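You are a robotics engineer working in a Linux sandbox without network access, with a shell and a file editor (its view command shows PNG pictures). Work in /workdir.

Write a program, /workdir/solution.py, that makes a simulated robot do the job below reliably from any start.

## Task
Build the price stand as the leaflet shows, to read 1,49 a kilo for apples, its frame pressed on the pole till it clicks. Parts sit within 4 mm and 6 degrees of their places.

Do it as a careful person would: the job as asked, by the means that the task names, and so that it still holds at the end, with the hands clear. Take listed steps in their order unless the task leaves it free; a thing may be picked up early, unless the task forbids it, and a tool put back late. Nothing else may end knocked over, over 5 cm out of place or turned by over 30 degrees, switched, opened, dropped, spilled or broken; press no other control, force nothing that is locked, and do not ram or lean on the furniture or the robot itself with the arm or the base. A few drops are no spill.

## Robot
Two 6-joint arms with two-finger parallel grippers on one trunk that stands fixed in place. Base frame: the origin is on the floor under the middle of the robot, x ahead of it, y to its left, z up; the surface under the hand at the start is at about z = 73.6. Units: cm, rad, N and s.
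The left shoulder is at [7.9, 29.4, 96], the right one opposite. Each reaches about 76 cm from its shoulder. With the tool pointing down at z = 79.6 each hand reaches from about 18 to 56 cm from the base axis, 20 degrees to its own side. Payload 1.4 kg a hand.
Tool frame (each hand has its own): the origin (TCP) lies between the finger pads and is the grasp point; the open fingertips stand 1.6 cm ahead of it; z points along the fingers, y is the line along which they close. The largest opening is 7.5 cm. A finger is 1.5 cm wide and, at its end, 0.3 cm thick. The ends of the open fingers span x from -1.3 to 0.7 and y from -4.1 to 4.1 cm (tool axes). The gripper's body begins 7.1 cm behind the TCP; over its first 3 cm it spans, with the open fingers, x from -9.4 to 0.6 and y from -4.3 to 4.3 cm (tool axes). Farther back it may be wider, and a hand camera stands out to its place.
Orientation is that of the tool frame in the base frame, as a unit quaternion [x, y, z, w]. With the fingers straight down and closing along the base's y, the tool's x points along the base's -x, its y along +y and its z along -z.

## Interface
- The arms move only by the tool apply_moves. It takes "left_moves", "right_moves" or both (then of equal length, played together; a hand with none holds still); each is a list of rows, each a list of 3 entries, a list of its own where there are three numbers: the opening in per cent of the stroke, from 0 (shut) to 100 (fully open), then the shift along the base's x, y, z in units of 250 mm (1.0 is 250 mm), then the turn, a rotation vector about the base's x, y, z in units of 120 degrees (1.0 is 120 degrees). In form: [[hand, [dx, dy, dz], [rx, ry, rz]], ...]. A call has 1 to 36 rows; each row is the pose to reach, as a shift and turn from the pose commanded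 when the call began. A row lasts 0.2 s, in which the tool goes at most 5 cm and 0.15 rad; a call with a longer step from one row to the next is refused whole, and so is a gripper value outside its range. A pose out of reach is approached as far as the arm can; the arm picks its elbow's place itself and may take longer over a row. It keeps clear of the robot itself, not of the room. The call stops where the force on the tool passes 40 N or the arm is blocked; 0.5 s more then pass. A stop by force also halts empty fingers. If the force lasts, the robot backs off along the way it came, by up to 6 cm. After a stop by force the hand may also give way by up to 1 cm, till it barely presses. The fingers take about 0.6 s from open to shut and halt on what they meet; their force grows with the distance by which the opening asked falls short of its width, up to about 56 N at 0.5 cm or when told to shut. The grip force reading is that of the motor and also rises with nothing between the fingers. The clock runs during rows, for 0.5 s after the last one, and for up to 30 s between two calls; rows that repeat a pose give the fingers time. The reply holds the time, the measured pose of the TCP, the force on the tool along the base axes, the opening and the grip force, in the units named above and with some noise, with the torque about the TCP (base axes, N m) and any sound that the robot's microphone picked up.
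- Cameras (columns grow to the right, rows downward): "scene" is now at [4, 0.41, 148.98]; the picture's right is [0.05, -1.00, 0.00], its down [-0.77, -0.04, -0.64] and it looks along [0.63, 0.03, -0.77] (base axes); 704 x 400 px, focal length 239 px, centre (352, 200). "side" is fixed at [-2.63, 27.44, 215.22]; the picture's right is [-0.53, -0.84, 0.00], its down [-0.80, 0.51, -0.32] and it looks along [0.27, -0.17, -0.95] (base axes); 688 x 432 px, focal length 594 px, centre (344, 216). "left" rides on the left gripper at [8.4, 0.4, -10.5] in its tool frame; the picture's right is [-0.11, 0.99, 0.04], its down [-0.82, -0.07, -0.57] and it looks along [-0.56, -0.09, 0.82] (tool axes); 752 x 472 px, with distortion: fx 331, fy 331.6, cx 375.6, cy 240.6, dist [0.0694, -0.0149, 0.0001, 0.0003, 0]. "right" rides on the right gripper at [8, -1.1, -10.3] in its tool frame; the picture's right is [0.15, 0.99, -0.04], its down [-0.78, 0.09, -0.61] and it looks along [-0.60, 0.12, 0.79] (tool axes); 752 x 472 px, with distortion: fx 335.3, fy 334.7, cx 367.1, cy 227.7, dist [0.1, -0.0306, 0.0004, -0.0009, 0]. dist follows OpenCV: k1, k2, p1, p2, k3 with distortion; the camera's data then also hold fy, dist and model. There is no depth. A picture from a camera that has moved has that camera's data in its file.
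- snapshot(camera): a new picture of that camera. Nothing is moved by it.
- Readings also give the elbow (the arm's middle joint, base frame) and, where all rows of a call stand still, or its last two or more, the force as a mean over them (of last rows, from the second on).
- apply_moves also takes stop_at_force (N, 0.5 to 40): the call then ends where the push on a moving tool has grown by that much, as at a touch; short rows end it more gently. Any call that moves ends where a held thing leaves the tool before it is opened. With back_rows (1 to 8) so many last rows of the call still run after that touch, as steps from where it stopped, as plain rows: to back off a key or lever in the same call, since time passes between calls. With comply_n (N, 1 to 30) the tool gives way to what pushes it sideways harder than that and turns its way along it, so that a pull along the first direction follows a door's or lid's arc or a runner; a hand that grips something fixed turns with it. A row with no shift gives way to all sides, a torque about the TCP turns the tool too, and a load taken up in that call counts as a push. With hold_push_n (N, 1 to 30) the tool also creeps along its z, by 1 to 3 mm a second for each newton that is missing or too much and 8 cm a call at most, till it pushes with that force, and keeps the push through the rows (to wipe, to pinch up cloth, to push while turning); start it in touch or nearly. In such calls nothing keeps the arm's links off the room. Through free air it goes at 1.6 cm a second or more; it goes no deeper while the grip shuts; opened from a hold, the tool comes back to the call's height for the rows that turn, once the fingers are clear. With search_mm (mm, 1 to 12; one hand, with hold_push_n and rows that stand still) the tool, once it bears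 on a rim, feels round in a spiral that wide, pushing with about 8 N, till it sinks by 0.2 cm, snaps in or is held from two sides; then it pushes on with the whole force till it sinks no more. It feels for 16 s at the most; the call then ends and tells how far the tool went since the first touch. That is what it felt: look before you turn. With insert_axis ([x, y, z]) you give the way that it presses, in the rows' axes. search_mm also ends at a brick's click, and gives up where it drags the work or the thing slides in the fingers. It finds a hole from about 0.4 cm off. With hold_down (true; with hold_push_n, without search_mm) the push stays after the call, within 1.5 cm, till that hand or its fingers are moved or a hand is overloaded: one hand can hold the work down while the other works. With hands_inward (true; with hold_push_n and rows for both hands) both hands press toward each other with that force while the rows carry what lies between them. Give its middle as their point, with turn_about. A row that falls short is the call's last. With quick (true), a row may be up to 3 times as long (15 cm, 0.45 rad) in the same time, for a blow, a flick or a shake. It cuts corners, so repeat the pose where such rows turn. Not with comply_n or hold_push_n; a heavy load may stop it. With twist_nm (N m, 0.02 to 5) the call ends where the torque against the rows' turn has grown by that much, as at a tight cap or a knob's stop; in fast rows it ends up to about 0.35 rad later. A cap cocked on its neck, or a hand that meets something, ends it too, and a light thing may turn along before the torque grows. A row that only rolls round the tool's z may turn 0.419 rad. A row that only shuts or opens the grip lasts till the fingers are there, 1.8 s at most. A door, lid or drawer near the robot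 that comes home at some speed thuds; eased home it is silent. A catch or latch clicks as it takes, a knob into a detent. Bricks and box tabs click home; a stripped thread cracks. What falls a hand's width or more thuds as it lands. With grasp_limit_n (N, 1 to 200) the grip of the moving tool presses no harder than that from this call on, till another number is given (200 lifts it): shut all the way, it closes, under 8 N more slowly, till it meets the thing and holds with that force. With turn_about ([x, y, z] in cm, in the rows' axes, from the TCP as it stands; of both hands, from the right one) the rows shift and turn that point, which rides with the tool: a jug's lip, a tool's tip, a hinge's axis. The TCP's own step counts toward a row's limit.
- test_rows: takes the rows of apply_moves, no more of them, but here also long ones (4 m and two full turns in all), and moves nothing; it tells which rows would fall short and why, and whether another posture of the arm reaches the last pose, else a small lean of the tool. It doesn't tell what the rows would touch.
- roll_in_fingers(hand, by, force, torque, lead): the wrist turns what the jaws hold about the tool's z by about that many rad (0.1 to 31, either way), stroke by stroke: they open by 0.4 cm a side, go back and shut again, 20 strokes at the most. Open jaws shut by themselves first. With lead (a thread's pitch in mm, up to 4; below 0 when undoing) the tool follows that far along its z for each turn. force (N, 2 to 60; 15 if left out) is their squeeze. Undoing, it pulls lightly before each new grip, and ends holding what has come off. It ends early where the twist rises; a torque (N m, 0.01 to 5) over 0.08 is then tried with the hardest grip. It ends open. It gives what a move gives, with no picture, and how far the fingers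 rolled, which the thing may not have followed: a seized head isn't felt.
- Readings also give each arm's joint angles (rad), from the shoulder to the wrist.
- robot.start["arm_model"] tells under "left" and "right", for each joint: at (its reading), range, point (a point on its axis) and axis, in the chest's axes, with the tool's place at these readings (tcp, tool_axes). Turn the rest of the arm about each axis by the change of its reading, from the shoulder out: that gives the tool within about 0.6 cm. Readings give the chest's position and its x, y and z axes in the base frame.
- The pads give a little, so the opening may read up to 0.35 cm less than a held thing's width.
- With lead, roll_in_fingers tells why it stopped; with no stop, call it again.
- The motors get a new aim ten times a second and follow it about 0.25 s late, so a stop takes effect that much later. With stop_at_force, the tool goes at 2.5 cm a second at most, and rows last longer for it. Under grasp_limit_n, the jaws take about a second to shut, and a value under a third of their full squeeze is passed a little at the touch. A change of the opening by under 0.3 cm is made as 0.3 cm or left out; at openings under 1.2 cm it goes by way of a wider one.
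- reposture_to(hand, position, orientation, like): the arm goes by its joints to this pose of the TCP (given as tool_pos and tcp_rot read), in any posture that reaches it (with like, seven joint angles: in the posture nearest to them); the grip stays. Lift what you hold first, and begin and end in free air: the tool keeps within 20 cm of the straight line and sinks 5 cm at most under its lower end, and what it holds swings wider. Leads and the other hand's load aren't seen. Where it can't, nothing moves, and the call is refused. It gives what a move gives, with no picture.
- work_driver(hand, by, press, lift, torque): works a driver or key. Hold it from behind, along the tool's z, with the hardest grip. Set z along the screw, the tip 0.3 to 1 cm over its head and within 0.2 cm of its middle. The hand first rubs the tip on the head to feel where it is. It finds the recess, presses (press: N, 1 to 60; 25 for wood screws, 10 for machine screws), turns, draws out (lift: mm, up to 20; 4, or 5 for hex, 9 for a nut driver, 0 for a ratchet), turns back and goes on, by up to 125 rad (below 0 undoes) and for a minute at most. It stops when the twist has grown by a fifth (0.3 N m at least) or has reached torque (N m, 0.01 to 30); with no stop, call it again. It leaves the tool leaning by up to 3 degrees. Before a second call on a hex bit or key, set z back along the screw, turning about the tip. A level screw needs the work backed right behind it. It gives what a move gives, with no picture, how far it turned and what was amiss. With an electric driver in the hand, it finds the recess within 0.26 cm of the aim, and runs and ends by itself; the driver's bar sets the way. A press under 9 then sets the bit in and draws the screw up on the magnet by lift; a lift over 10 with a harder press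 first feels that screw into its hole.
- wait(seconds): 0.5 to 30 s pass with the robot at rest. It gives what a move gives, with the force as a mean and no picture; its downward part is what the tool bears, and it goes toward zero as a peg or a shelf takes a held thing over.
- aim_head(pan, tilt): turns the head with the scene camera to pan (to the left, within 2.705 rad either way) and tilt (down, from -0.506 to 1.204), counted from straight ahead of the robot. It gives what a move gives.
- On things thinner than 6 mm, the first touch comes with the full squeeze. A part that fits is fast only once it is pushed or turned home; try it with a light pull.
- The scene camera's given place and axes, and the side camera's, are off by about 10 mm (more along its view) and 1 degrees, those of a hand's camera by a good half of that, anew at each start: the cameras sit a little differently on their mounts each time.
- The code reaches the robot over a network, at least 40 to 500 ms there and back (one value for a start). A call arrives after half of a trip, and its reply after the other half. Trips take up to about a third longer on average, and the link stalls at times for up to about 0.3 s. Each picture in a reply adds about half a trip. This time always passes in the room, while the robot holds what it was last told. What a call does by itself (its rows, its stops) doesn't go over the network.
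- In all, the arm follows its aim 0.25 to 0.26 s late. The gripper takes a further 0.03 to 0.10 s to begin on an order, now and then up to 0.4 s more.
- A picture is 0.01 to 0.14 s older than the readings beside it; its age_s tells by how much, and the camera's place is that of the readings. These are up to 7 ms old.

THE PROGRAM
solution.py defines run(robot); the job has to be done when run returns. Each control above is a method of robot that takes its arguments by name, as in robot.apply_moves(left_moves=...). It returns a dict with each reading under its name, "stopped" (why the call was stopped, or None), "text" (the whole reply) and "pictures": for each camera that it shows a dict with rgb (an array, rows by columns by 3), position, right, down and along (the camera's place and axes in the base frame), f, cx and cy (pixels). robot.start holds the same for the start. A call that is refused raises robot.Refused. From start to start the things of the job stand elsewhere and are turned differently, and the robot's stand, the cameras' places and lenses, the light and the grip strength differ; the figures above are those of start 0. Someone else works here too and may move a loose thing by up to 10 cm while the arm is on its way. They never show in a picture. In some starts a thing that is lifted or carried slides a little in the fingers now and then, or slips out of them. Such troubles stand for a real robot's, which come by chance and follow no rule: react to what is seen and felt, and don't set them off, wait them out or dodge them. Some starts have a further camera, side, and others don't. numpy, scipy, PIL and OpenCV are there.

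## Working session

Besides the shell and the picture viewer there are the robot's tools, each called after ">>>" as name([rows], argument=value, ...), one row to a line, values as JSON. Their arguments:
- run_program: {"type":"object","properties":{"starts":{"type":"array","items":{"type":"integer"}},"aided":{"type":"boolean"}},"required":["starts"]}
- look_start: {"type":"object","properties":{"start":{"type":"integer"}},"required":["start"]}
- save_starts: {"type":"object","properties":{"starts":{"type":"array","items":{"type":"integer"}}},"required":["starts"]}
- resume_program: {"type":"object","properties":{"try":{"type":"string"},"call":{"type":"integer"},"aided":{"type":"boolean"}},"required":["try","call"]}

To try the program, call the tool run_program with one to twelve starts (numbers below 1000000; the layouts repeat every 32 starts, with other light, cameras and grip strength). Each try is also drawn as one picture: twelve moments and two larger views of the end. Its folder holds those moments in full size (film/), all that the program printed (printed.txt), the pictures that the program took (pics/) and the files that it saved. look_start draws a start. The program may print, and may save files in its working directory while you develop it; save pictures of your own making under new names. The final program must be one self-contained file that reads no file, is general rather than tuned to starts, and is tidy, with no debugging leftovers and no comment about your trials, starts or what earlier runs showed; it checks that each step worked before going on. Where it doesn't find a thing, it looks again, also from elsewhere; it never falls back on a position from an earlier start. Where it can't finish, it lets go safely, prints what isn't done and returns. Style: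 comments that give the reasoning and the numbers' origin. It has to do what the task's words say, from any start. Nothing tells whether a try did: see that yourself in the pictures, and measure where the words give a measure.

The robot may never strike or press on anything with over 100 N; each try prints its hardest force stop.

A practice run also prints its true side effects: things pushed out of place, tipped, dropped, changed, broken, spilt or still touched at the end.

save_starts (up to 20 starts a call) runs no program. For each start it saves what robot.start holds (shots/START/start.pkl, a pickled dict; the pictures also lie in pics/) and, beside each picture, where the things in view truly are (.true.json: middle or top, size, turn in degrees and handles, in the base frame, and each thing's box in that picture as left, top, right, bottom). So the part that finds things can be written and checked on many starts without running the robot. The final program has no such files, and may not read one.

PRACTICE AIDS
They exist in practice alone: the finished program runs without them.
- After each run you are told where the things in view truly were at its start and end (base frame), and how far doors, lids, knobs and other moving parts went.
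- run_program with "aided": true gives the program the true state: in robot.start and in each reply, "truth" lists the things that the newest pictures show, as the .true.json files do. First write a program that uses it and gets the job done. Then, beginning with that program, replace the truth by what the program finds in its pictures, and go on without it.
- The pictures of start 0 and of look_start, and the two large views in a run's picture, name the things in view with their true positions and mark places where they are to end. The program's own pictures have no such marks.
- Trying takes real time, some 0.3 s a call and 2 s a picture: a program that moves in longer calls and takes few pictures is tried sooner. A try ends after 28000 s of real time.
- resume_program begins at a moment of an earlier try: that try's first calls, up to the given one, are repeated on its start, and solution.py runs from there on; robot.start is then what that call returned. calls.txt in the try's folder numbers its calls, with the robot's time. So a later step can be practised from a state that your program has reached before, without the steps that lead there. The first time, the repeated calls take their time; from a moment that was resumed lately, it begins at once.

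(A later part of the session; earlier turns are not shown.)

```bash
cd /workdir && cat src/b_arm.py
```

```text
# ------------------------------------------------------------------ the arms
# Link lengths and joint ranges are those of robot.start["arm_model"], counted
# from the upright arm: base turn, shoulder, elbow, wrist pitch, yaw and roll.

SHOULDER = {"left": vec(6, 30, 96), "right": vec(6, -30, 96)}
UPPER, FORE, CRANK = 26.4, np.hypot(6, 24.5), np.arctan2(6, 24.5)
WRIST, TCP = 7.4, vec(4.4, 0, 16.63)
LOWEST = vec(-2.0, -1.536, CRANK + 0.1, -1.536, -1.536, -2.059)
HIGHEST = vec(2.0, 2.059, 3.054, 1.536, 1.536, 2.059)
STROKE = 7.5
DOWN, QUARTERS = ry(np.pi), rz(np.arange(4) * np.pi / 2)
# Each joint is a spring with dry friction: it rests about LAG short of its aim,
# and cannot step less than STICK. SPRING is its stiffness in N cm per rad.
LAG = vec(0.01, 0.031, 0.021, 0.025, 0.021, 0.016)
STICK = 0.004
SPRING = vec(8000, 8000, 8000, 1000, 1000, 1000)
# The readings are the motors'. By the cameras, a link trails its motor by FLEX of
# the motor's own lag, and by PLAY where gravity doesn't take the backlash up.
FLEX, PLAY = 0.07, vec(0.0025, 0, 0, 0.001, 0.0015, 0.0015)
# What the readings may be off by, at the tool; measured against the cameras.
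READING = vec(0.6, 0.6, 0.6, 0.04, 0.04, 0.04)
# Most of that stems from fixed offsets, about this large, of the six joints, the
# tool and the arm's foot. SCATTER is the rest, which changes with the posture.
OFFSETS = np.r_[0.01, 0.01, 0.01, 0.02, 0.02, 0.02, READING / 4, 0.4, 0.4, 0.4]
SCATTER = vec(0.3, 0.3, 0.3, 0.008, 0.008, 0.008)


class Trouble(Exception):
    """A step did not work; the text tells why."""


def links(side, q):
    """Poses of upper arm, forearm, wrist link and tool."""
    a, b, c, d, e, f = np.moveaxis(q, -1, 0)
    upper = shift(*SHOULDER[side]) @ rz(a) @ shift(2, 0, 0) @ ry(b)
    fore = upper @ shift(0, 0, UPPER) @ ry(c)
    wrist = fore @ shift(-6, 0, 24.5) @ ry(d)
    return upper, fore, wrist, wrist @ shift(0, 0, WRIST) @ rx(e) @ rz(f) @ shift(*TCP)


def forward(side, q):
    return links(side, q)[3]


def inverse(side, M, offsets=0):
    """Joint angles for a tool pose, and their slack: how far they stay from the
    joints' ends and from the stretched arm, in cm of the tool's way."""
    x, y, z = np.moveaxis(M[..., :3, 3] - M[..., :3, :3] @ TCP - SHOULDER[side], -1, 0)
    a = np.arctan2(y, x)
    N = rz(-a) @ M
    pitch = np.arctan2(N[..., 0, 2], N[..., 2, 2]) % (2 * np.pi)
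    out, up = np.hypot(x, y) - 2 - WRIST * np.sin(pitch), z - WRIST * np.cos(pitch)
    bend = np.arccos(np.clip((out ** 2 + up ** 2 - UPPER ** 2 - FORE ** 2) / (2 * UPPER * FORE), -1, 1))
    b = np.arctan2(out, up) - np.arctan2(FORE * np.sin(bend), UPPER + FORE * np.cos(bend))
    q = np.stack([a, b, bend + CRANK, pitch - b - bend - CRANK, -np.arcsin(np.clip(N[..., 1, 2], -1, 1)),
                  np.arctan2(N[..., 1, 0], N[..., 1, 1])], axis=-1) - offsets
    room = 20 * (np.minimum(q - LOWEST, HIGHEST - q) - LAG)
    room[..., 2] = np.minimum(UPPER + FORE - 0.15 - np.hypot(out, up), 20 * (HIGHEST[2] - q[..., 2]))
    return q, room.min(-1)


def friction(q):
    """The shoulder's friction grows with the arm's leverage on it."""
    return vec(1, 0.65 + 0.63 * max(np.sin(q[1]), -0.2), 1, 1, 1, 1)


def finger_corners(width):
    """One finger as two convex pieces, measured in the hand camera's pictures:
    x, thickness behind the pad and z in the tool's axes."""
    waist = [[0.76, 0, -1.4], [0.76, 0.62, -1.4], [-2.9, 0, -1.4], [-2.9, 0.4, -1.4]]
    tip = [[x, y, 1.57] for x in (-0.55, 0.55) for y in (0, 0.28)] + [[-1.8, 0, 0.15], [-1.8, 0.3, 0.15]]
    root = [[0.92, 2.1, -5.1], [0.8, 2.4, -7], [0.8, 0, -7], [-6.6, 0, -7], [-6.6, 1.5, -7]]
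    return [np.array(piece + waist) + [0, width / 2, 0] for piece in (tip, root)]


# Balls (x, y, z, radius) that cover the links, sized from the head camera's
# pictures with up to 1 cm to spare. A finger's y counts from its pad.
LINK_BALLS = [[[0, 0, 13, 5], [0, 0, 20, 5.5]],
              [[-2, 0, 0, 7.5], [-6, 0, 7, 5.5], [-6, 0, 13, 5], [-6, 0, 19, 5]],
              [[0, 0, 0, 5.5], [0, 0, WRIST, 5], [-4.3, 0, WRIST, 5.2]]]
BODY_BALLS = [[-4.4, 0, -13, 4.5]] + [[x, y, -9.6, 3.2] for x in (-1.8, -7) for y in (-2, 2)]
FINGER_BALLS = [[0.3, 0.1, 1.35, 0.27], [-0.35, 0.1, 1.35, 0.27], [0.3, 0.15, 0.5, 0.35], [-1.1, 0.1, 0.5, 0.35],
                [0.3, 0.25, -0.6, 0.4], [-0.9, 0.2, -0.6, 0.4], [-2, 0.2, -0.6, 0.4],
                [0.3, 0.45, -2, 0.55], [-1.2, 0.4, -2, 0.55], [-2.7, 0.4, -2, 0.55], [-4, 0.5, -2, 0.55],
                [0, 0.8, -3.6, 0.85], [-1.7, 0.7, -3.6, 0.85], [-3.5, 0.6, -3.6, 0.85], [-5.5, 0.8, -3.6, 0.85],
                [-0.4, 1.3, -5.7, 1.3], [-2.8, 1.2, -5.7, 1.3], [-5, 1.1, -5.7, 1.3], [-7.5, 1.1, -5.7, 1.2],
                [-0.8, 1.2, -8, 1.7], [-4.2, 1.2, -8, 1.7], [-7.5, 1.2, -8, 1.7]]


def placed(M, balls):
    balls = np.asarray(balls, float)
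    centres = apply(M, balls[:, :3])
    return np.concatenate([centres, np.broadcast_to(balls[:, 3:], centres.shape[:-1] + (1,))], axis=-1)


class Arm:
    """One arm: what it was told, where it reads to be and where it truly is."""

    def __init__(self, robot, side):
        self.robot, self.side = robot, side
        self.aim, self.opening = self.motors(robot.start), STROKE
        self.read(robot.start)
        self.lag = np.array([-LAG, LAG])    # for moving down and up; learned as it goes
        self.mount = self.given_mount = inv(forward(side, self.q)) @ camera_pose(robot.start["pictures"][side])
        self.forget()
        self.held, self.in_hand = None, None    # a part's name, and its pose in the tool's axes
        self.grasp = None                   # the tool's planned pose in that part's axes
        self.firm = None                    # the opening at which it was gripped
        self.load = 0                       # that part's weight, N
        self.view = None                    # its camera's last picture
        self.other = None                   # the other arm
        self.heard = ""                     # the sounds during its moves since the last grasp

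    def forget(self):
        """Takes the readings for true again."""
        self.foot, self.offsets = np.eye(4), np.zeros(6)
        self.error = self.usual = np.eye(4)     # the tool's own offset, in this posture and on the whole
        self.checked = None                     # the read pose at which the true one was last seen
        self.sightings = []                     # joint angles, and what they told of the offsets

    def snapshot(self):
        self.view = View(self.robot.snapshot(camera=self.side)["pictures"][self.side])
        return self.view

    def motors(self, reply):
        R = Rotation.from_quat(reply[self.side + "_tcp_rot"]).as_matrix()
        return inverse(self.side, pose(R, reply[self.side + "_tool_pos"]))[0]

    def read(self, reply):
        lead = self.aim - self.motors(reply)
        self.q = self.aim - (1 + FLEX) * lead - PLAY * np.clip(1.5 * lead / LAG, -1, 1)
        self.width = reply[self.side + "_width"]

    def true(self, q):
        return self.foot @ forward(self.side, q + self.offsets) @ self.error

    @property
    def tool(self):
        return self.true(self.q)

    @property
    def camera(self):
        return self.tool @ self.mount

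    @property
    def doubt(self):
        """How much of the readings' error may be new since it was last seen."""
        if self.checked is None:
            return 2.0      # at first the things' places are as unsure
        distance, angle = apart(self.checked, forward(self.side, self.q))
        return min(0.2 + distance / 25 + angle / 0.8, 1.0)

    def seen_at(self, camera, checked):
        """Notes where pictures put the hand's camera. If that was checked against
        other things, the fixed offsets are fitted anew to all postures so far."""
        tool, read = camera @ inv(self.mount), forward(self.side, self.q)
        if checked:
            joints = twist(inv(read) @ forward(self.side, self.q + 1e-4 * np.eye(6))).T / 1e-4
            rows = np.c_[np.c_[joints, np.eye(6), adjoint(inv(read))[:, :3]] * OFFSETS, twist(inv(read) @ tool)]
            self.sightings = [s for s in self.sightings if norm(s[0] - self.q) > 0.3] + [(self.q, rows / SCATTER[:, None])]
            rows = np.vstack([rows for _, rows in self.sightings] + [np.eye(15, 16)])
            fitted = OFFSETS * np.linalg.lstsq(rows[:, :-1], rows[:, -1], rcond=None)[0]
            self.offsets, self.usual, self.foot, self.checked = fitted[:6], untwist(fitted[6:12]), shift(*fitted[12:]), read
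        self.error = inv(self.foot @ forward(self.side, self.q + self.offsets)) @ tool

    def squared(self):
        """The held part's pose in the tool, put flat between the pads."""
        off = inv(self.in_hand @ self.grasp)
        return inv(self.grasp @ shift(off[0, 3], 0, off[2, 3]) @ ry(np.arctan2(off[0, 2], off[2, 2])))

    def joints(self, tool):
        return inverse(self.side, inv(self.foot) @ tool @ inv(self.error), self.offsets)

    def hand(self, tool, width, load=()):
        """The hand's balls at a tool pose, with those of a load in the tool's axes."""
        lens = apply(self.mount, [0, 0, -0.8])
        parts = [placed(tool, [*BODY_BALLS, [*lens, 2.6], [*(lens + [0, 0, -10]) / 2, 1.5], *load])]
        parts += [placed(tool @ shift(0, s * width / 2, 0), np.array(FINGER_BALLS) * [1, s, 1, 1]) for s in (1, -1)]
        return np.concatenate(parts, axis=-2)

    def balls(self, q, width, load=()):
        """Nine balls for the links, seven for the hand's body, then the rest."""
        *arm, tool = (self.foot @ M for M in links(self.side, q + self.offsets))
        parts = [placed(M, balls) for M, balls in zip(arm, LINK_BALLS)]
        return np.concatenate(parts + [self.hand(tool @ self.error, width, load)], axis=-2)

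    def send(self, aims):
        """Plays joint aims as rows, split where they would be too long."""
        aims = np.clip(aims, LOWEST + 0.003, HIGHEST - 0.003)
        while len(aims):
            rows = [self.aim]
            for aim in aims:
                distance, angle = apart(forward(self.side, rows[-1]), forward(self.side, aim))
                rows += list(np.linspace(rows[-1], aim, int(max(distance / 4.2, angle / 0.13)) + 2)[1:])
            start, goals = forward(self.side, self.aim), forward(self.side, np.array(rows[1:37]))
            shifts, turns = (goals - start)[:, :3, 3] / 25, twist(goals @ inv(start))[:, 3:] / rad(120)
            moves = [[100 * self.opening / STROKE, s.tolist(), t.tolist()] for s, t in zip(shifts, turns)]
            reply = self.robot.apply_moves(**{self.side + "_moves": moves})
            self.aim, aims = rows[:37][-1], rows[37:]
            self.heard += str(reply.get("heard", ""))
            self.read(reply)
            if reply["stopped"] or "out of reach" in reply["text"]:
                short = reply["stopped"] or np.abs(self.aim - self.q).max() > 0.2
                self.reset(reply)
                self.other.reset(reply)
                if short:
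                    raise Trouble(f"the {self.side} arm was stopped ({reply['stopped'] or 'out of reach'})")

    def reset(self, reply):
        """A stop, or a row that falls short, changes the poses from which both
        arms' rows count. So the present pose is commanded outright."""
        self.aim = np.clip(self.motors(reply), LOWEST + 0.01, HIGHEST - 0.01)
        M = forward(self.side, self.aim)
        with contextlib.suppress(self.robot.Refused):
            reply = self.robot.reposture_to(hand=self.side, position=M[:3, 3].tolist(), like=reply[self.side + "_joint angles"],
                                            orientation=Rotation.from_matrix(M[:3, :3]).as_quat().tolist())
        self.read(reply)

    def bend(self, q, force):
        """How far the aims must lead for the tool to push upward with that force."""
        levers = (forward(self.side, q + 1e-4 * np.eye(6)) - forward(self.side, q))[:, 2, 3] / 1e-4
        return (1 + FLEX) * force * levers / SPRING

    def skid(self):
        """Which way the held part's lower end slides for each cm that the arm is
        sent on after that has touched down, since the wrist gives most."""
        way = ((self.true(self.q + self.bend(self.q, 0.1)) - self.tool) @ self.in_hand)[:3, 3]
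        return way / way[2] - UP

    def follow(self, path, free=True):
        """Takes the joints along a path. Each aim leads by its joint's lag, and a
        joint with next to nothing to do is left stuck. A move through free air
        shows the lags anew."""
        aims, at, way = [], self.q.copy(), np.zeros(6, int)
        lag = self.lag * friction(at)
        lead = np.clip(self.aim - at - self.bend(at, self.load), *(0.7 * lag + 0.3 * lag[::-1]))
        for q in path:
            moves = np.abs(q - at) > 0.75 * STICK
            rising = (q > at).astype(int)
            extra = 0.2 * (2 * rising - 1) * np.abs(self.bend(q, self.load))    # a load adds friction
            lead = np.where(moves, self.lag[rising, range(6)] * friction(q) + extra, lead)
            if not aims:    # take up the slack first, so that all joints start together
                aims.append(at + 0.8 * lead + self.bend(at, self.load))
            at, way = np.where(moves, q, at), np.where(moves, 2 * rising - 1, way)
            aims.append(at + lead + self.bend(q, self.load))
        self.send(aims + aims[-1:])
        if free and apart(forward(self.side, self.q), forward(self.side, at))[0] > 3:
            raise Trouble(f"the {self.side} arm didn't get where it was sent")
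        if free and self.load < 3:
            for j in np.flatnonzero(way):
                self.lag[int(way[j] > 0), j] += 0.25 * np.clip(at[j] - self.q[j], -0.015, 0.015)
            self.lag = np.clip(self.lag, [-1.7 * LAG, 0.4 * LAG], [-0.4 * LAG, 1.7 * LAG])

    def press(self, force):
        """Pushes straight down with that force and lets up again."""
        bend, lag = self.bend(self.q, -force), self.lag * friction(self.q)
        lead = np.where(np.abs(bend) > STICK, lag[(bend > 0).astype(int), range(6)], lag.mean(0))
        self.send([self.q + lead + share * bend for share in (0, 0.25, 0.5, 0.75, 1, 1, 1, 1, 0.5)]
                  + [self.q + lag.mean(0)] * 2)

    def travel(self, corners):
        """Goes straight in joint space from corner to corner, easing in and out."""
        path = []
        for a, b in zip([self.q] + corners, corners):
            poses = forward(self.side, np.linspace(a, b, 9))
            distance, angle = apart(poses[:-1], poses[1:])
            n = int(np.maximum(distance / 2.5, angle / 0.09).sum()) + 2
            path += [a + (b - a) * (1 - np.cos(np.pi * k / n)) / 2 for k in range(1, n + 1)]
        self.follow(path)
        if self.doubt > 0.9:
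            self.error = self.usual

    def trace(self, corners, step, free=False):
        """Moves the true tool along straight lines from pose to pose. It pauses at
        each, since the trailing joints would cut the corner."""
        path, slack = self.joints(np.array([M for a, b in zip([self.tool] + corners, corners)
                                            for M in [*straight(a, b, step), b, b, b]][:-3]))
        if slack[-1] < -0.8:
            raise Trouble(f"the {self.side} hand can't reach that far")
        self.follow(path, free)

    def line(self, *corners, step=1.0):
        """Straight moves through free air."""
        self.trace(list(corners), step, free=True)

    def settle(self, tool, tolerance, at=np.eye(4)):
        """Brings the tool within a tolerance: three lengths and three angles, of
        the pose `at` that rides on it. Stuck joints stay put exactly, so each try
        moves only the set of joints that promises the least miss, counting 2 mrad
        of scatter for every joint that moves."""
        for _ in range(5):
            back = inv(self.tool @ at)
            miss = twist(back @ tool @ at) / tolerance
            if norm(miss) < 1:
                return
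            J = (twist(back @ self.true(self.q + 1e-4 * np.eye(6)) @ at) / tolerance).T / 1e-4
            options = [(miss @ miss, np.zeros(6))]
            for chosen in map(np.array, itertools.product((False, True), repeat=6)):
                step = np.zeros(6)
                step[chosen] = np.linalg.lstsq(J[:, chosen], miss, rcond=None)[0]
                inside = (self.q + step > LOWEST + LAG) & (self.q + step < HIGHEST - LAG)
                if np.all((np.abs(step) > STICK)[chosen]) and np.all(inside[chosen]):
                    options.append((np.sum((J @ step - miss) ** 2) + np.sum((0.002 * J[:, chosen]) ** 2), step))
            step = min(options, key=lambda option: option[0])[1]
            if not step.any():
                return
            self.follow([self.q + step])

    def grip(self, opening):
        self.opening = float(np.clip(opening, 0, STROKE))
        self.follow([self.q])
        self.send([self.aim])       # the fingers may begin late; a row that is theirs alone waits for them


def camera_pose(picture):
    U, _, V = np.linalg.svd(np.stack([picture[k] for k in ("right", "down", "along")], axis=1))
    return pose(U @ V, picture["position"])
```

```bash
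cd /workdir && cat dev/replay.py dev/harness.py dev/lg.sh dev/sum.sh dev/ks2.py dev/raw.py; dev/lg.sh 051_start486 1 200 170 | head -150
```

```text
# offline replay of recorded looks
import glob,json,pickle,sys,time,os
for _f in sorted(glob.glob('/workdir/src/*.py')): exec(compile(open(_f).read(),_f,'exec'))
exec(open('/workdir/dev/harness.py').read());Rig.look=_look
def looks(run):
    d=glob.glob(f'/workdir/runs/{run}*')[0];out={};fh=open(d+'/looks.pkl','rb')
    files=sorted((f for f in glob.glob(d+'/pics/*.png') if not f.split('/')[-1].startswith('000_')),key=lambda f:int(f.split('/')[-1].split('_')[0]))
    calls=[int(l.split()[0]) for l in open(d+'/calls.txt') if 'snapshot' in l];pic=dict(zip(calls[::-1],files[::-1]))
    while True:
        try: r=pickle.load(fh)
        except EOFError: break
        out[r[0]+len(r[2])]=(*r,pic)
    return out
class Player:
    Refused=Exception;start={}
    def __init__(s,n,pic): s.n=n;s.pic=pic
    def snapshot(s,camera):
        s.n+=1;f=s.pic[s.n];assert camera in f.split('/')[-1],(camera,f);p=json.load(open(f[:-3]+'json'));p['rgb']=cv2.imread(f)[...,::-1]
        return dict(pictures={camera:p})
def state(rec):
    n,b,sides,names,focus,kw,pic=rec;g=load(Job,Player(n,pic),b)
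    return g,[getattr(g,s) for s in sides],names,focus
def again(rec):
    g,arms,names,focus=state(rec)
    try: g.look(arms,names,focus,**rec[5])
    except Trouble as e: print('TROUBLE',e)
    return g
import json,re,pickle,os,time,glob,traceback
np.set_printoptions(precision=2,suppress=True,linewidth=200)
exec(open('/workdir/dev/bundle.py').read())
exec(open('/workdir/dev/truthworld.py').read())
class Proxy:
    def __init__(s,r,n=0): s.r=r;s.n=n;s.start=r.start;s.Refused=r.Refused;s.truth={t['name']:t for t in r.start.get('truth',[])};s.verbose=False
    def __getattr__(s,k):
        f=getattr(s.r,k)
        def call(**kw):
            s.n+=1
            try: rep=s.rep=f(**kw)
            except s.Refused as e: print(f'   [{s.n}] {k}: NOTE refused',e);s.n-=1;raise
            for t in rep.get('truth') or []: s.truth[t['name']]=t
            t=rep.get('text','')
            odd=[l for l in t.split('\n') if l and not re.match(r"(left|right)(_\w+|_mean force|_joint angles| joints allow a turn about the tool's z of):|chest |head pan|t:|truth|taken|stops so far",l)]
            if rep.get('stopped') or odd: print(f'   [{s.n}] {k}: NOTE',odd)
            return rep
        return call
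def deg(x): return np.r_[x[:3],np.degrees(x[3:])]
_look=Rig.look
def look(self,arms,names,focus=(),**kw):
    before={n:self.place(n) for n in names};e0={a.side:a.tool for a in arms};d=[round(float(a.doubt),2) for a in arms];t=time.time();self.last=None
    with open('looks.pkl','ab') as fh: pickle.dump((self.robot.n,dumps(self),[a.side for a in arms],names,focus,kw),fh)
    try: r=_look(self,arms,names,focus,**kw)
    finally:
        f=self.last
        if f is not None:
            print(f' look[{self.robot.n}] {"+".join(a.side[0] for a in arms)} doubt{d} {time.time()-t:.1f}s S{self.shares}',' '.join(f'{n.split()[-1]}:'+'/'.join(f'{f.quality(n,v)[0]:.2f}' for v in f.views) for n in names),
              *[f'd{a.side[0]}{deg(twist(inv(e0[a.side])@a.tool))}' for a in arms],*[f'd_{n}{deg(twist(inv(before[n])@self.place(n)))}' for n in focus])
            for v in f.views: cv2.imwrite(f'k{self.robot.n:03d}{v[0]}.jpg',draw(f,v,2,True)[...,::-1],[1,88])
    return r
Rig.look=look
import sys,types
_m=sys.modules['sol']=types.ModuleType('sol')
for _k,_v in list(globals().items()):
    if isinstance(_v,type) and _v.__module__==__name__: _v.__module__='sol';setattr(_m,_k,_v)
def dumps(g):
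    r,last,sh=g.robot,getattr(g,'last',None),g.world.shapes;g.robot=g.left.robot=g.right.robot=g.last=g.world.shapes=None
    vs=[a.view for a in g.arms];g.left.view=g.right.view=None
    b=pickle.dumps((r.n,g.__dict__));g.left.view,g.right.view=vs;g.robot=g.left.robot=g.right.robot=r;g.last=last;g.world.shapes=sh
    return b
def save(g,tag):
    open(f'state_{tag}.pkl','wb').write(dumps(g));print(f'== checkpoint {tag} at call {g.robot.n}')
def load(cls,robot,path):
    n,d=pickle.loads(open(path,'rb').read() if isinstance(path,str) else path);g=cls.__new__(cls);g.__dict__=d
    g.robot=g.left.robot=g.right.robot=Proxy(robot,n);g.world.shapes=World(g.world.scale,0).shapes
    g.left.other,g.right.other=g.right,g.left
    for a in g.arms:
        for k,v in dict(sightings=[],foot=np.eye(4),usual=np.eye(4),offsets=np.zeros(6)).items(): a.__dict__.setdefault(k,v)
    for k,(p,s,seat) in g.world.rests.items():
        for S in (ON_TABLE,ENTERED,SEATED,LYING,STANDING):
            if tuple(s)==S: g.world.rests[k]=(p,S,seat)
    return g
def resume(robot,run,n):
    "state as it was before the look that began after call n"
    fh=open(glob.glob(f'/workdir/runs/{run}*')[0]+'/looks.pkl','rb')
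    while True:
        r=pickle.load(fh)
        if r[0]==n: break
    g=load(Job,robot,r[1]);return g,[getattr(g,s) for s in r[2]],r[3],r[4]
_follow=Arm.follow
def follow(self,path,*a):
    q0=self.q.copy();lag=self.lag.copy();r=_follow(self,path,*a)
    with open('moves.pkl','ab') as fh: pickle.dump((self.robot.n,self.side,q0,np.array(path),self.q.copy(),self.aim.copy(),lag,self.held),fh)
    d=deg(twist(inv(forward(self.side,path[-1]))@forward(self.side,self.q)))
    print(f'   mv[{self.robot.n}] {self.side[0]} {sys._getframe(1).f_code.co_name} {apart(forward(self.side,q0),forward(self.side,path[-1]))[0]:.1f} miss',(forward(self.side,self.q)-forward(self.side,path[-1]))[:3,3],'q',np.round(1000*(self.q-path[-1])).astype(int),'F',self.robot.rep[self.side+'_ft_force'],*(['w%.2f'%self.width] if len(path)==1 else []))
    return r
Arm.follow=follow
def states(run):
    fh=open(glob.glob(f'/workdir/runs/{run}*')[0]+'/looks.pkl','rb');out={}
    while True:
        try: r=pickle.load(fh)
        except EOFError: return out
        out[r[0]]=r
class Nobody:
    Refused=Exception;start={}
def offline(run,n=None):
    S=states(run);g=load(Job,Nobody(),S[max(k for k in S if n is None or k<=n)][1])
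    for a in g.arms: a.__dict__.setdefault('load',0)
    return g

def moves(run):
    fh=open(glob.glob(f'/workdir/runs/{run}*')[0]+'/moves.pkl','rb');out=[]
    while True:
        try: out.append(pickle.load(fh))
        except EOFError: return out

def checkpoint(robot,pattern):
    for path in glob.glob(f'/workdir/runs/{pattern}'):
        g=load(Job,robot,path)
        if all(np.abs(a.motors(robot.start)-a.q).max()<0.012 for a in g.arms):
            print(path)
            for a in g.arms: a.reset(robot.start)
            return g

def note(self,*a):
    if a[0]=="mark": return save(self,a[1].split()[-1])
    if len(a)==4 and np.shape(a[1])==(4,4): print('    cand',a[0],a[1][:3,3],'yaw %.0f up %.2f col %.2f edge %.2f'%(np.degrees(yaw_of(a[1])),a[1][2,2],a[2],a[3]))
    else: print(*[deg(x) if np.shape(x)==(6,) else np.round(x,2) if not isinstance(x,str) else x for x in a])
    if a[0]=='=====': save(self,'before_'+a[1].split()[-1]);print('time %.0f'%(time.time()-T0))
T0=time.time()
Survey.note=note
_seek=Survey.seek
def seek(self,views,v,name,*a):
    t=time.time();r=_seek(self,views,v,name,*a);print(f' seek[{self.robot.n}]',name,v,r,'%.1fs'%(time.time()-t),self.world.rests.get(name,[0])[0])
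    if name in('tile 6',) or len(views)==1 and (v!='scene' or 'tile one' in self.world.poses):
        f=self.scene([n for n in self.world.poses if not self.holder(n)],views);f.match(2)
        for k in views: cv2.imwrite(f'k{self.robot.n:03d}s{k[0]}.jpg',draw(f,k,2,True)[...,::-1],[1,88])
    return r
Survey.seek=seek
_figure=Survey.figure
def figure(self,views,v,name):
    r=_figure(self,views,v,name);print(' figure',name,v,r);return r
Survey.figure=figure
def run(robot):
    g=Job(Proxy(robot));g.build();save(g,'end');print('time %.0f'%(time.time()-T0),'calls',g.robot.n)
#!/bin/bash
# lg.sh run from to : compact log between calls
awk -v a=$2 -v b=$3 '{if(match($0,/(look|mv|seek| )\[[0-9]+\]/)){s=substr($0,RSTART,RLENGTH);gsub(/[^0-9]/,"",s);n=s+0} if(n>=a&&n<=b)print}' /workdir/runs/$1*/log.txt | grep -v "^time\|checkpoint\|${NOC:- cand }" | sed -E 's/ q \[[^]]*\]//; s/([0-9]\.[0-9])[0-9]([] ])/\1\2/g; s/ +/ /g; s/\[ /[/g; s/ \]/]/g; s/ doubt\[[^]]*\] [0-9.]+s//' | cut -c1-${4:-230}
#!/bin/bash
cd /workdir; date
for d in runs/$1*; do echo -n "${d#runs/}: "; grep -E "^(=====|height|try|station|Trouble|\w+Error|Not done)|NOTE|calls" $d/log.txt | sed -E 's/^try 2 \[.* -[12]\.[0-9]* *\]$//; s/^height -?0(\.[01][0-9]*)?$//; s/^try 12$//; s/.*NOTE \[.heard: snap.\]//; s/apply_moves: NOTE//; s/===== (tile )?(..).*/|\2/; s/Trouble with the [a-z ]*:/!/; s/ +/ /g' | grep -v '^$' | grep -v "\['stops so far: [0-9]*'\]" | cut -c1-130 | tr '\n' ' '; echo; done
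# ks2.py height run:from-to[:filter] ... : sheet of the debug drawings
import sys,glob,cv2,numpy as np
exec(open('/workdir/dev/bundle.py').read())
h=int(sys.argv[1]);ims=[]
for a in sys.argv[2:]:
    run,rg,*flt=a.split(':');r,s=run.split('/');d=f'/workdir/runs/{r}_start{s}';lo,hi=map(int,(rg.split('-')*2)[:2])
    for f in sorted(glob.glob(f'{d}/k*.jpg')):
        b=f.split('/')[-1][1:-4]
        if lo<=int(b[:3])<=hi and (not flt or (b[3]=='s')==(flt[0]=='s')):
            im=cv2.imread(f)[...,::-1];k=min(h/im.shape[0],1.5*h/im.shape[1],1.5);im=cv2.resize(im,None,fx=k,fy=k,interpolation=cv2.INTER_AREA).copy()
            cv2.putText(im,s+':'+b,(2,14),0,.5,(255,0,255),2);ims.append(im)
sheet(ims,'/workdir/pics/m.png',1800)
# raw.py height run/start:call ... : raw pictures at looks, with the state
exec(open('/workdir/dev/replay.py').read())
h=int(sys.argv[1]);ims=[]
for a in sys.argv[2:]:
    run,n=a.split(':');r,s=run.split('/');L=looks(f'{r}_start{s}');rec=L[int(n)];g,arms,names,focus=state(rec)
    for k,arm in enumerate(arms):
        im=cv2.imread(rec[-1][rec[0]+k+1])[...,::-1];im=cv2.resize(im,None,fx=h/472,fy=h/472,interpolation=cv2.INTER_AREA).copy()
        cv2.putText(im,f'{s}:{n}{arm.side[0]}',(2,14),0,.5,(255,0,255),2);ims.append(im)
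        if focus: M=inv(g.place(focus[0]))@arm.tool;print(a,arm.side,'held',arm.held,'w %.2f'%arm.width,'tool in part',M[:3,3],'z',M[:3,2],'y',M[:3,1],'part mid',g.world.middle(focus[0])-[0,0,g.world.table],'scale %.3f'%g.world.scale,'mount',deg(twist(inv(arm.given_mount)@arm.mount)))
sheet(ims,'/workdir/pics/m.png',1800)
 mv[1] l travel 32.1 miss [0.1 0.0 -0.1] F [0.3, -0.2, -1.5]
 mv[2] r travel 44.2 miss [-0.0 0.1 -0.6] F [1.5, -1.1, 1.4]
calibrated [0.8 0.9] [0.0 -0.0 0.0 -0.0 -0.0 0.0]
calibrated [0.9 0.9] [0. 0.0 -0.0 0.0 -0.0 -0.0]
 seek[6] foot scene True 0.8s table
 seek[6] foot scene True 0.9s table
 seek[6] board scene True 1.4s table
 seek[6] board scene True 1.0s table
 seek[6] rack scene True 1.4s table
 seek[6] rack scene True 1.6s table
 seek[6] leaflet scene True 1.2s table
 seek[6] frame scene True 0.7s table
 mv[7] l travel 25.8 miss [0.0 0.0 -0.0] F [0.7, -0.3, 1.4]
 look[8] l S[0.6, 0.6] board:0.6 dl[-0.8 -0.0 -0.4 2.5 -1.9 -0.1] d_board[0.0 -0.0 -0. 0. 0.0 0.2]
 mv[9] r travel 44.3 miss [-0.1 -0.0 -0.0] F [0.3, -0.1, 1.6]
 look[10] r S[0.7] rack:0.7 dr[-0.6 1.7 -0.3 -3.0 -0.6 -0.0] d_rack[0.2 -0.0 0. 0.0 0.0 0.4]
 seek[10] leaflet scene True 3.4s table
 seek[10] frame scene True 4.1s table
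 seek[10] card left True 3.0s board
 seek[10] pole left True 2.9s board
 seek[10] tile 1 right True 2.3s rack
 seek[10] tile 2 right True 2.3s rack
 seek[10] tile 3 right True 2.8s rack
 seek[10] tile 4 right True 2.9s rack
 seek[10] tile 5 right True 2.9s rack
 seek[10] tile 6 right True 2.8s rack
 figure card left apples
 figure tile 1 right nine
 figure tile 2 right seven
 figure tile 3 right one
 figure tile 4 right kilo
 figure tile 5 right six
 figure tile 6 right four
===== foot
 mv[11] r travel 44.5 miss [-0.0 -0.1 -0.2] F [1.4, -0.5, -1.6]
 mv[12] l travel 30.5 miss [-0.2 0.0 -0.3] F [-4.0, 2.6, 0.7]
 look[13] l S[0.8] foot:0.8 dl[0.2 0.4 -0.0 -0.2 0.2 -0.0] d_foot[0.1 -0.2 -0. 0.0 -0.0 0.1]
 mv[14] l trace 2.5 miss [-0.1 0.0 -0.2] F [-4.9, 2.6, 0.8]
 look[15] l S[0.7] foot:0.8 dl[-0. 0. -0.0 0.0 -0.0 -0.0] d_foot[0.0 -0.0 -0. -0. 0. -0.0]
 mv[16] l trace 3.5 miss [-0.0 0.0 -0.2] F [-4.9, 3.2, 1.0]
 look[17] l S[0.7] foot:0.7 dl[-0.0 0.0 -0.0 0.0 -0.0 -0.0] d_foot[0.0 -0.0 -0. -0. 0. -0.0]
 mv[18] l settle 0.3 miss [-0.0 0.0 -0.1] F [-3.8, 0.8, -0.2] w5.30
 mv[19] l grip 0.0 miss [0.0 -0.1 0.1] F [0.3, 0.7, 0.0] w2.73
 mv[21] l trace 4.0 miss [-0.9 0.4 -1.2] F [-0.2, -0.3, -15.2]
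 look[22] l S[0.8] foot:0.8 dl[-0. -0. 0. 0. -0. -0.] d_foot[0.0 0.0 0.0 0.4 -0.2 0.0]
 mv[23] l travel 30.7 miss [-0.6 0.1 -0.4] F [0.4, -0.8, -10.7]
 look[24] l S[0.7] foot:0.8 dl[-0. -0. 0. 0. -0. -0.] d_foot[-0.0 -0.0 0.0 -0.0 0.0 0.1]
 mv[25] l trace 4.4 miss [-0.8 -0.0 0.3] F [-4.5, 0.7, 3.7]
 mv[26] l grip 0.0 miss [0.0 -0.0 0.0] F [-3.9, -1.5, 0.3] w2.73
 mv[28] l grip 0.0 miss [0. -0.0 -0.] F [0.2, 0.2, 0.2] w5.74
 mv[30] l trace 5.0 miss [0.1 0.0 0.0] F [-0.5, -0.8, -1.8]
 look[31] l S[0.8] foot:0.8 dl[-0.2 -0.0 -0.3 -0.5 -0.7 0.3] d_foot[0. 0.0 -0. -0. 0. -0.0]
===== pole
 mv[32] l travel 21.8 miss [-0.0 0.0 -0.0] F [-4.2, 1.1, -0.7]
 look[33] l S[0.6, 0.6] board:0.6 card:0.9 pole:0.5 dl[0.0 0.0 0.1 0.2 -0.0 0.0] d_pole[0.0 -0.0 0. 0.7 -0.2 0.7]
 mv[34] l trace 2.1 miss [-0.0 -0.0 -0.0] F [-3.9, 1.9, 0.3]
 look[35] l S[0.6] board:0.6 card:0.9 pole:0.6 dl[-0.0 0.0 -0.0 0.2 0.0 -0.1] d_pole[0.0 0.0 -0.0 -0.2 -0.2 0.0]
 mv[36] l trace 3.6 miss [-0.1 -0.1 -0.1] F [-2.9, 0.4, 0.3]
 look[37] l S[0.7] board:0.7 card:0.2 pole:0.7 dl[-0.0 0.0 -0.0 0.3 0.2 0.0] d_pole[0.0 0.0 -0. -2.3 -0.2 0.6]
 mv[38] l settle 0.4 miss [0.0 0.0 0.0] F [-3.3, 0.9, 0.4] w4.03
 mv[39] l grip 0.0 miss [-0.0 0.0 -0.0] F [-0.9, 0.0, -0.1] w1.40
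 mv[41] l trace 3.5 miss [-0.2 -0.0 -0.3] F [-0.2, 0.6, -2.9]
 look[42] l S[0.7] pole:0.7 board:0.6 card:0.9 dl[0.0 -0.0 0.0 -0.2 0.1 -0.0] d_pole[-0.0 0.2 -0. 0.0 0.9 0.0]
 mv[43] l travel 22.9 miss [-0.3 0.0 -0.1] F [2.3, 0.3, -0.6]
 mv[45] r travel 76.0 miss [-0.0 0.1 -0.1] F [-5.5, -5.5, 1.5]
 look[47] l+r S[0.7] foot:0.92/0.9 pole:0.75/0.7 dl[0.0 0.1 -0.1 -0.3 -0.1 0.1] dr[0.3 -0.2 0.0 0.5 0.2 -0.0] d_pole[-0.1 -0.1 0.1 0.5 0.0 0.1] d_foot[0.0 0.1 0. -0. 0. 0
off [0.4 -0.3 5.5 0.6 -0.3 -0.1]
 mv[48] l trace 2.5 miss [-0.1 0.0 -0.1] F [0.0, 0.3, 1.3]
 look[50] l+r S[0.6] foot:0.91/0.8 pole:0.60/0.6 dl[-0.0 0.0 -0. -0.2 0.2 -0.2] dr[0.0 0.0 -0.0 -0.0 -0.0 0.0] d_pole[-0.0 -0.0 0.0 0.0 0.1 0.2] d_foot[0.0 -0.0 -0. 0. -0
off [0.1 -0.1 2.9 0.2 -0.2 0.2]
 mv[51] l settle 0.2 miss [0.0 -0.0 -0.0] F [2.9, 0.7, -1.3] w1.40
 mv[55] l trace 1.8 miss [0.0 0.1 -0.0] F [-3.9, 2.4, 0.2]
 look[57] l+r S[0.6] foot:0.90/0.8 pole:0.45/0.7 dl[-0.1 -0.0 -0.0 0.0 -0.2 0.0] dr[0. 0.0 0.0 0.0 0.0 -0.0] d_pole[0.0 -0.1 0.0 -2.2 0.0 -0.0] d_foot[-0.0 0.0 -0. 0.0 0.
off [-0.0 -0.1 1.2 -1.9 -0.2 0.4]
try 2 [-0.0 -0.1 -1.2]
 mv[58] l trace 1.6 miss [0.0 -0.0 0.7] F [-1.1, -0.5, 11.4]
 mv[59] l grip 0.0 miss [-0. -0.0 -0.0] F [0.3, -0.7, 1.3] w1.40
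 mv[61] l grip 0.0 miss [0.0 0.1 0.0] F [0.6, -0.3, 0.2] w2.57
 mv[63] l trace 5.0 miss [-0.0 -0.0 0.0] F [0.1, -0.2, -2.1]
 look[65] l+r S[0.6] foot:0.87/0.9 pole:0.56/0.6 dl[0.0 -0.0 0.0 0.1 -0.1 0.1] dr[0. 0.0 -0.0 0.0 0.0 0.0] d_pole[0. -0. -0.0 0.1 -0.1 -0.7]
height -0.02
===== frame
 mv[66] l travel 28.5 miss [0.0 0.0 -0.0] F [0.1, -0.1, -2.4]
 mv[67] r travel 20.1 miss [-0.1 -0.0 -0.2] F [4.6, 4.0, -0.5]
 look[68] r S[0.64, 0.2] frame:0.6 dr[-0.0 -0.1 -0.1 0.9 -0.1 0.1] d_frame[-0.0 -0.0 -0.0 1.3 0.2 -0.5]
 mv[69] r trace 2.6 miss [-0.1 -0.2 -0.2] F [-0.2, -1.1, 1.3]
 look[70] r S[0.7] frame:0.7 dr[-0.0 -0.0 0.0 0.0 -0. -0.0] d_frame[-0.0 0.0 -0.0 0.1 0.0 0.3]
 mv[71] r settle 0.5 miss [-0.2 -0.1 -0.4] F [-2.4, -1.6, -0.5] w7.50
 mv[72] r settle 0.5 miss [-0.1 -0.1 -0.3] F [1.8, 0.8, -0.8] w7.50
 mv[73] r settle 0.4 miss [-0.0 -0.0 -0.0] F [-1.7, -1.1, -0.5] w7.50
 mv[74] r trace 3.4 miss [0.0 -0.1 0.1] F [0.1, -0.8, 2.2]
 look[75] r S[0.6] frame:0.6 dr[-0.0 -0.0 -0. 0.1 0.0 0.0] d_frame[-0.1 0.0 -0.0 1.5 -0.0 0.4]
 mv[76] r settle 0.3 miss [-0.0 0.0 0.1] F [4.0, 2.9, -1.1] w7.50
 mv[77] r grip 0.0 miss [0.0 0.0 -0.0] F [0.4, -0.1, 0.7] w5.67
 mv[79] r trace 3.0 miss [0.0 -0.0 0.2] F [-0.1, -0.5, -3.9]
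 look[80] r S[0.7] frame:0.8 dr[0. -0. 0. 0. -0. -0.] d_frame[0.0 -0.1 -0.0 -0.1 -0.2 -0.2]
 mv[81] r travel 23.8 miss [0.0 0.0 0.1] F [3.5, -0.2, -1.3]
 look[82] r S[0.7] frame:0.8 dr[-0. -0. 0. 0. -0. -0.] d_frame[-0.0 0.0 0.0 -0.2 0.0 -0.4]
 mv[84] l travel 60.6 miss [0.0 -0.1 0.0] F [-1.9, 3.1, 0.3]
 look[86] l+r S[0.44, 0.4] frame:0.49/0.8 dl[0.5 0.3 -0.2 -1.9 1.5 0.4] dr[0.4 0.4 -0.2 -1.2 -0.2 -0.1] d_frame[-0.4 0.3 -0.4 1.3 -0.0 0.2]
 mv[87] l trace 3.2 miss [-0.0 -0.0 0.1] F [-2.0, 1.4, 0.8]
 look[89] l+r S[0.36, 0.5] frame:0.53/0.8 dl[0.0 0.1 0.1 -0.3 0.0 0.0] dr[0.0 -0.0 -0.0 -0.0 0.0 -0.0] d_frame[-0.0 0.0 0.0 0.0 0.0 -0.0]
 mv[90] l trace 3.3 miss [-0.0 0.0 -0.] F [-2.5, 2.4, 0.1]
 look[92] l+r S[0.51, 0.5] frame:0.51/0.8 dl[0. 0.1 0.0 -0.2 -0.1 -0.4] dr[0.0 -0.0 -0.0 -0.1 0.1 0.0] d_frame[-0.0 0.0 0.0 0.3 0.0 0.1]
 mv[93] l settle 0.2 miss [0. 0.0 -0.0] F [-1.1, 0.7, 0.5] w4.68
 mv[94] l grip 0.0 miss [0.0 0.0 0.0] F [-0.6, -0.3, 1.3] w2.23
 mv[96] r grip 0.0 miss [0.0 0. 0.2] F [-0.9, 1.2, 0.2] w5.67
 mv[98] r grip 0.0 miss [0.0 -0.0 -0.] F [0.0, 0.0, -0.9] w7.47
 mv[100] r trace 5.0 miss [0.2 -0.0 0.3] F [0.6, 0.4, -1.6]
 look[101] l S[0.56, 0.5] frame:0.5 dl[0. 0. -0. -0. 0. -0.] d_frame[-0.1 -0.0 -0.0 0.0 1.2 0.6]
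 mv[102] r travel 38.7 miss [-0.0 -0.0 -0.2] F [0.5, 1.1, -2.0]
 mv[103] l travel 40.4 miss [-0.0 -0.0 0.0] F [2.4, 0.8, 0.1]
 mv[105] r travel 69.4 miss [0.1 0.0 0.2] F [-1.5, -3.3, 0.4]
 look[107] l+r S[0.32, 0.45, 0.13, 0.07, 0.08, 0.05, 0.04, 0.0] foot:0.90/0.2 pole:0.71/0.1 frame:0.60/0.5 dl[0. 0. 0. 0. 0. 0.] dr[0. 0. 0. 0. 0. 0.] d_frame[0. 0. 0. 0.
Trouble with the frame: the frame and the pole can't be seen where expected
===== frame
 mv[110] r travel 69.4 miss [-0.0 0.2 -0.5] F [1.6, -0.5, -0.3]
 mv[111] l travel 26.4 miss [0. 0.0 0.0] F [-1.0, -1.6, -3.8]
 seek[113] foot scene True 1.0s table
 seek[113] board scene True 0.8s table
 seek[113] rack scene True 1.1s table
 mv[114] l travel 27.3 miss [-0.0 -0.0 -0.1] F [1.2, 1.5, -0.6]
 mv[116] r travel 68.3 miss [0.2 0.1 0.2] F [-2.1, -1.3, 0.0]
 look[118] l+r S[0.31, 0.45, 0.21, 0.2, 0.09, 0.05, 0.05, 0.1] foot:0.86/0.7 pole:0.69/0.0 frame:0.46/0.4 dl[0. 0. 0. 0. 0. 0.] dr[0. 0. 0. 0. 0. 0.] d_frame[0. 0. 0. 0. 
Trouble with the frame: the frame and the pole can't be seen where expected
===== frame
 mv[121] r travel 68.8 miss [-0.1 0.2 -0.7] F [1.8, -0.6, -1.5]
 mv[122] l travel 27.4 miss [0.0 0.0 0.2] F [-1.4, -2.5, -3.8]
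 seek[124] foot scene True 0.6s table
 seek[124] board scene True 1.2s table
 seek[124] rack scene True 1.4s table
 mv[125] l travel 27.3 miss [0.0 -0.0 0.0] F [1.6, 1.4, -1.0]
 mv[127] r travel 68.4 miss [0.1 0.0 -0.0] F [-2.1, -1.7, 0.1]
 look[129] l+r S[0.47, 0.47, 0.24, 0.07, 0.06, 0.05, 0.03, 0.0] foot:0.90/0.4 pole:0.68/0.0 frame:0.58/0.4 dl[0. 0. 0. 0. 0. 0.] dr[0. 0. 0. 0. 0. 0.] d_frame[0. 0. 0. 0.
Trouble with the frame: the frame and the pole can't be seen where expected
===== frame
 mv[132] r travel 68.7 miss [-0.1 0.3 -0.7] F [1.1, -0.4, -0.8]
 mv[133] l travel 27.3 miss [0.0 0.0 0.1] F [-1.9, -2.8, -3.4]
 seek[135] foot scene True 1.0s table
 seek[135] board scene True 1.1s table
 seek[135] rack scene True 1.8s table
 mv[136] l travel 27.4 miss [0.0 -0.1 0.0] F [2.2, 2.2, -0.3]
 mv[138] r travel 68.3 miss [0.2 0.1 0.2] F [-1.5, -1.4, 1.3]
 look[140] l+r S[0.47, 0.46, 0.22, 0.08, 0.1, 0.05, 0.04, 0.0] foot:0.89/0.4 pole:0.67/0.0 frame:0.59/0.4 dl[0. 0. 0. 0. 0. 0.] dr[0. 0. 0. 0. 0. 0.] d_frame[0. 0. 0. 0. 
Trouble with the frame: the frame and the pole can't be seen where expected
===== frame
 mv[143] r travel 68.8 miss [-0.3 0.3 -0.8] F [-0.2, 0.7, -2.2]
 mv[144] l travel 27.4 miss [0.0 0.0 0.0] F [-0.6, -2.4, -4.3]
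 seek[146] foot scene True 1.0s table
 seek[146] board scene True 1.4s table
```

```bash
cd /workdir && python3 dev/ks2.py 400 051/486:86-92 && cp pics/m.png pics/m1.png && python3 dev/raw.py 560 051/486:86 051/486:92
```

```text
051/486:86 left held None w 4.68 tool in part [-1.96  0.05 11.1 ] z [ 0.34  0.   -0.94] y [ 0. -1. -0.] part mid [43.45 -8.15 25.02] scale 1.034 mount [ 0.08 -0.64  1.4   0.34  0.14  0.12]
051/486:86 right held frame w 5.67 tool in part [7.07 1.28 4.86] z [-0.17 -0.99 -0.01] y [-0.    0.01 -1.  ] part mid [43.45 -8.15 25.02] scale 1.034 mount [ 0.13  0.12  0.68 -0.17  0.36  0.07]
051/486:92 left held None w 4.68 tool in part [-0.01 -0.08  5.49] z [ 0.34 -0.   -0.94] y [-0. -1.  0.] part mid [43.78 -8.03 25.61] scale 1.034 mount [ 0.08 -0.64  1.4   0.34  0.14  0.12]
051/486:92 right held frame w 5.67 tool in part [7.07 1.28 4.85] z [-0.17 -0.99 -0.01] y [-0.    0.01 -1.  ] part mid [43.78 -8.03 25.61] scale 1.034 mount [ 0.13  0.12  0.68 -0.17  0.36  0.07]
```

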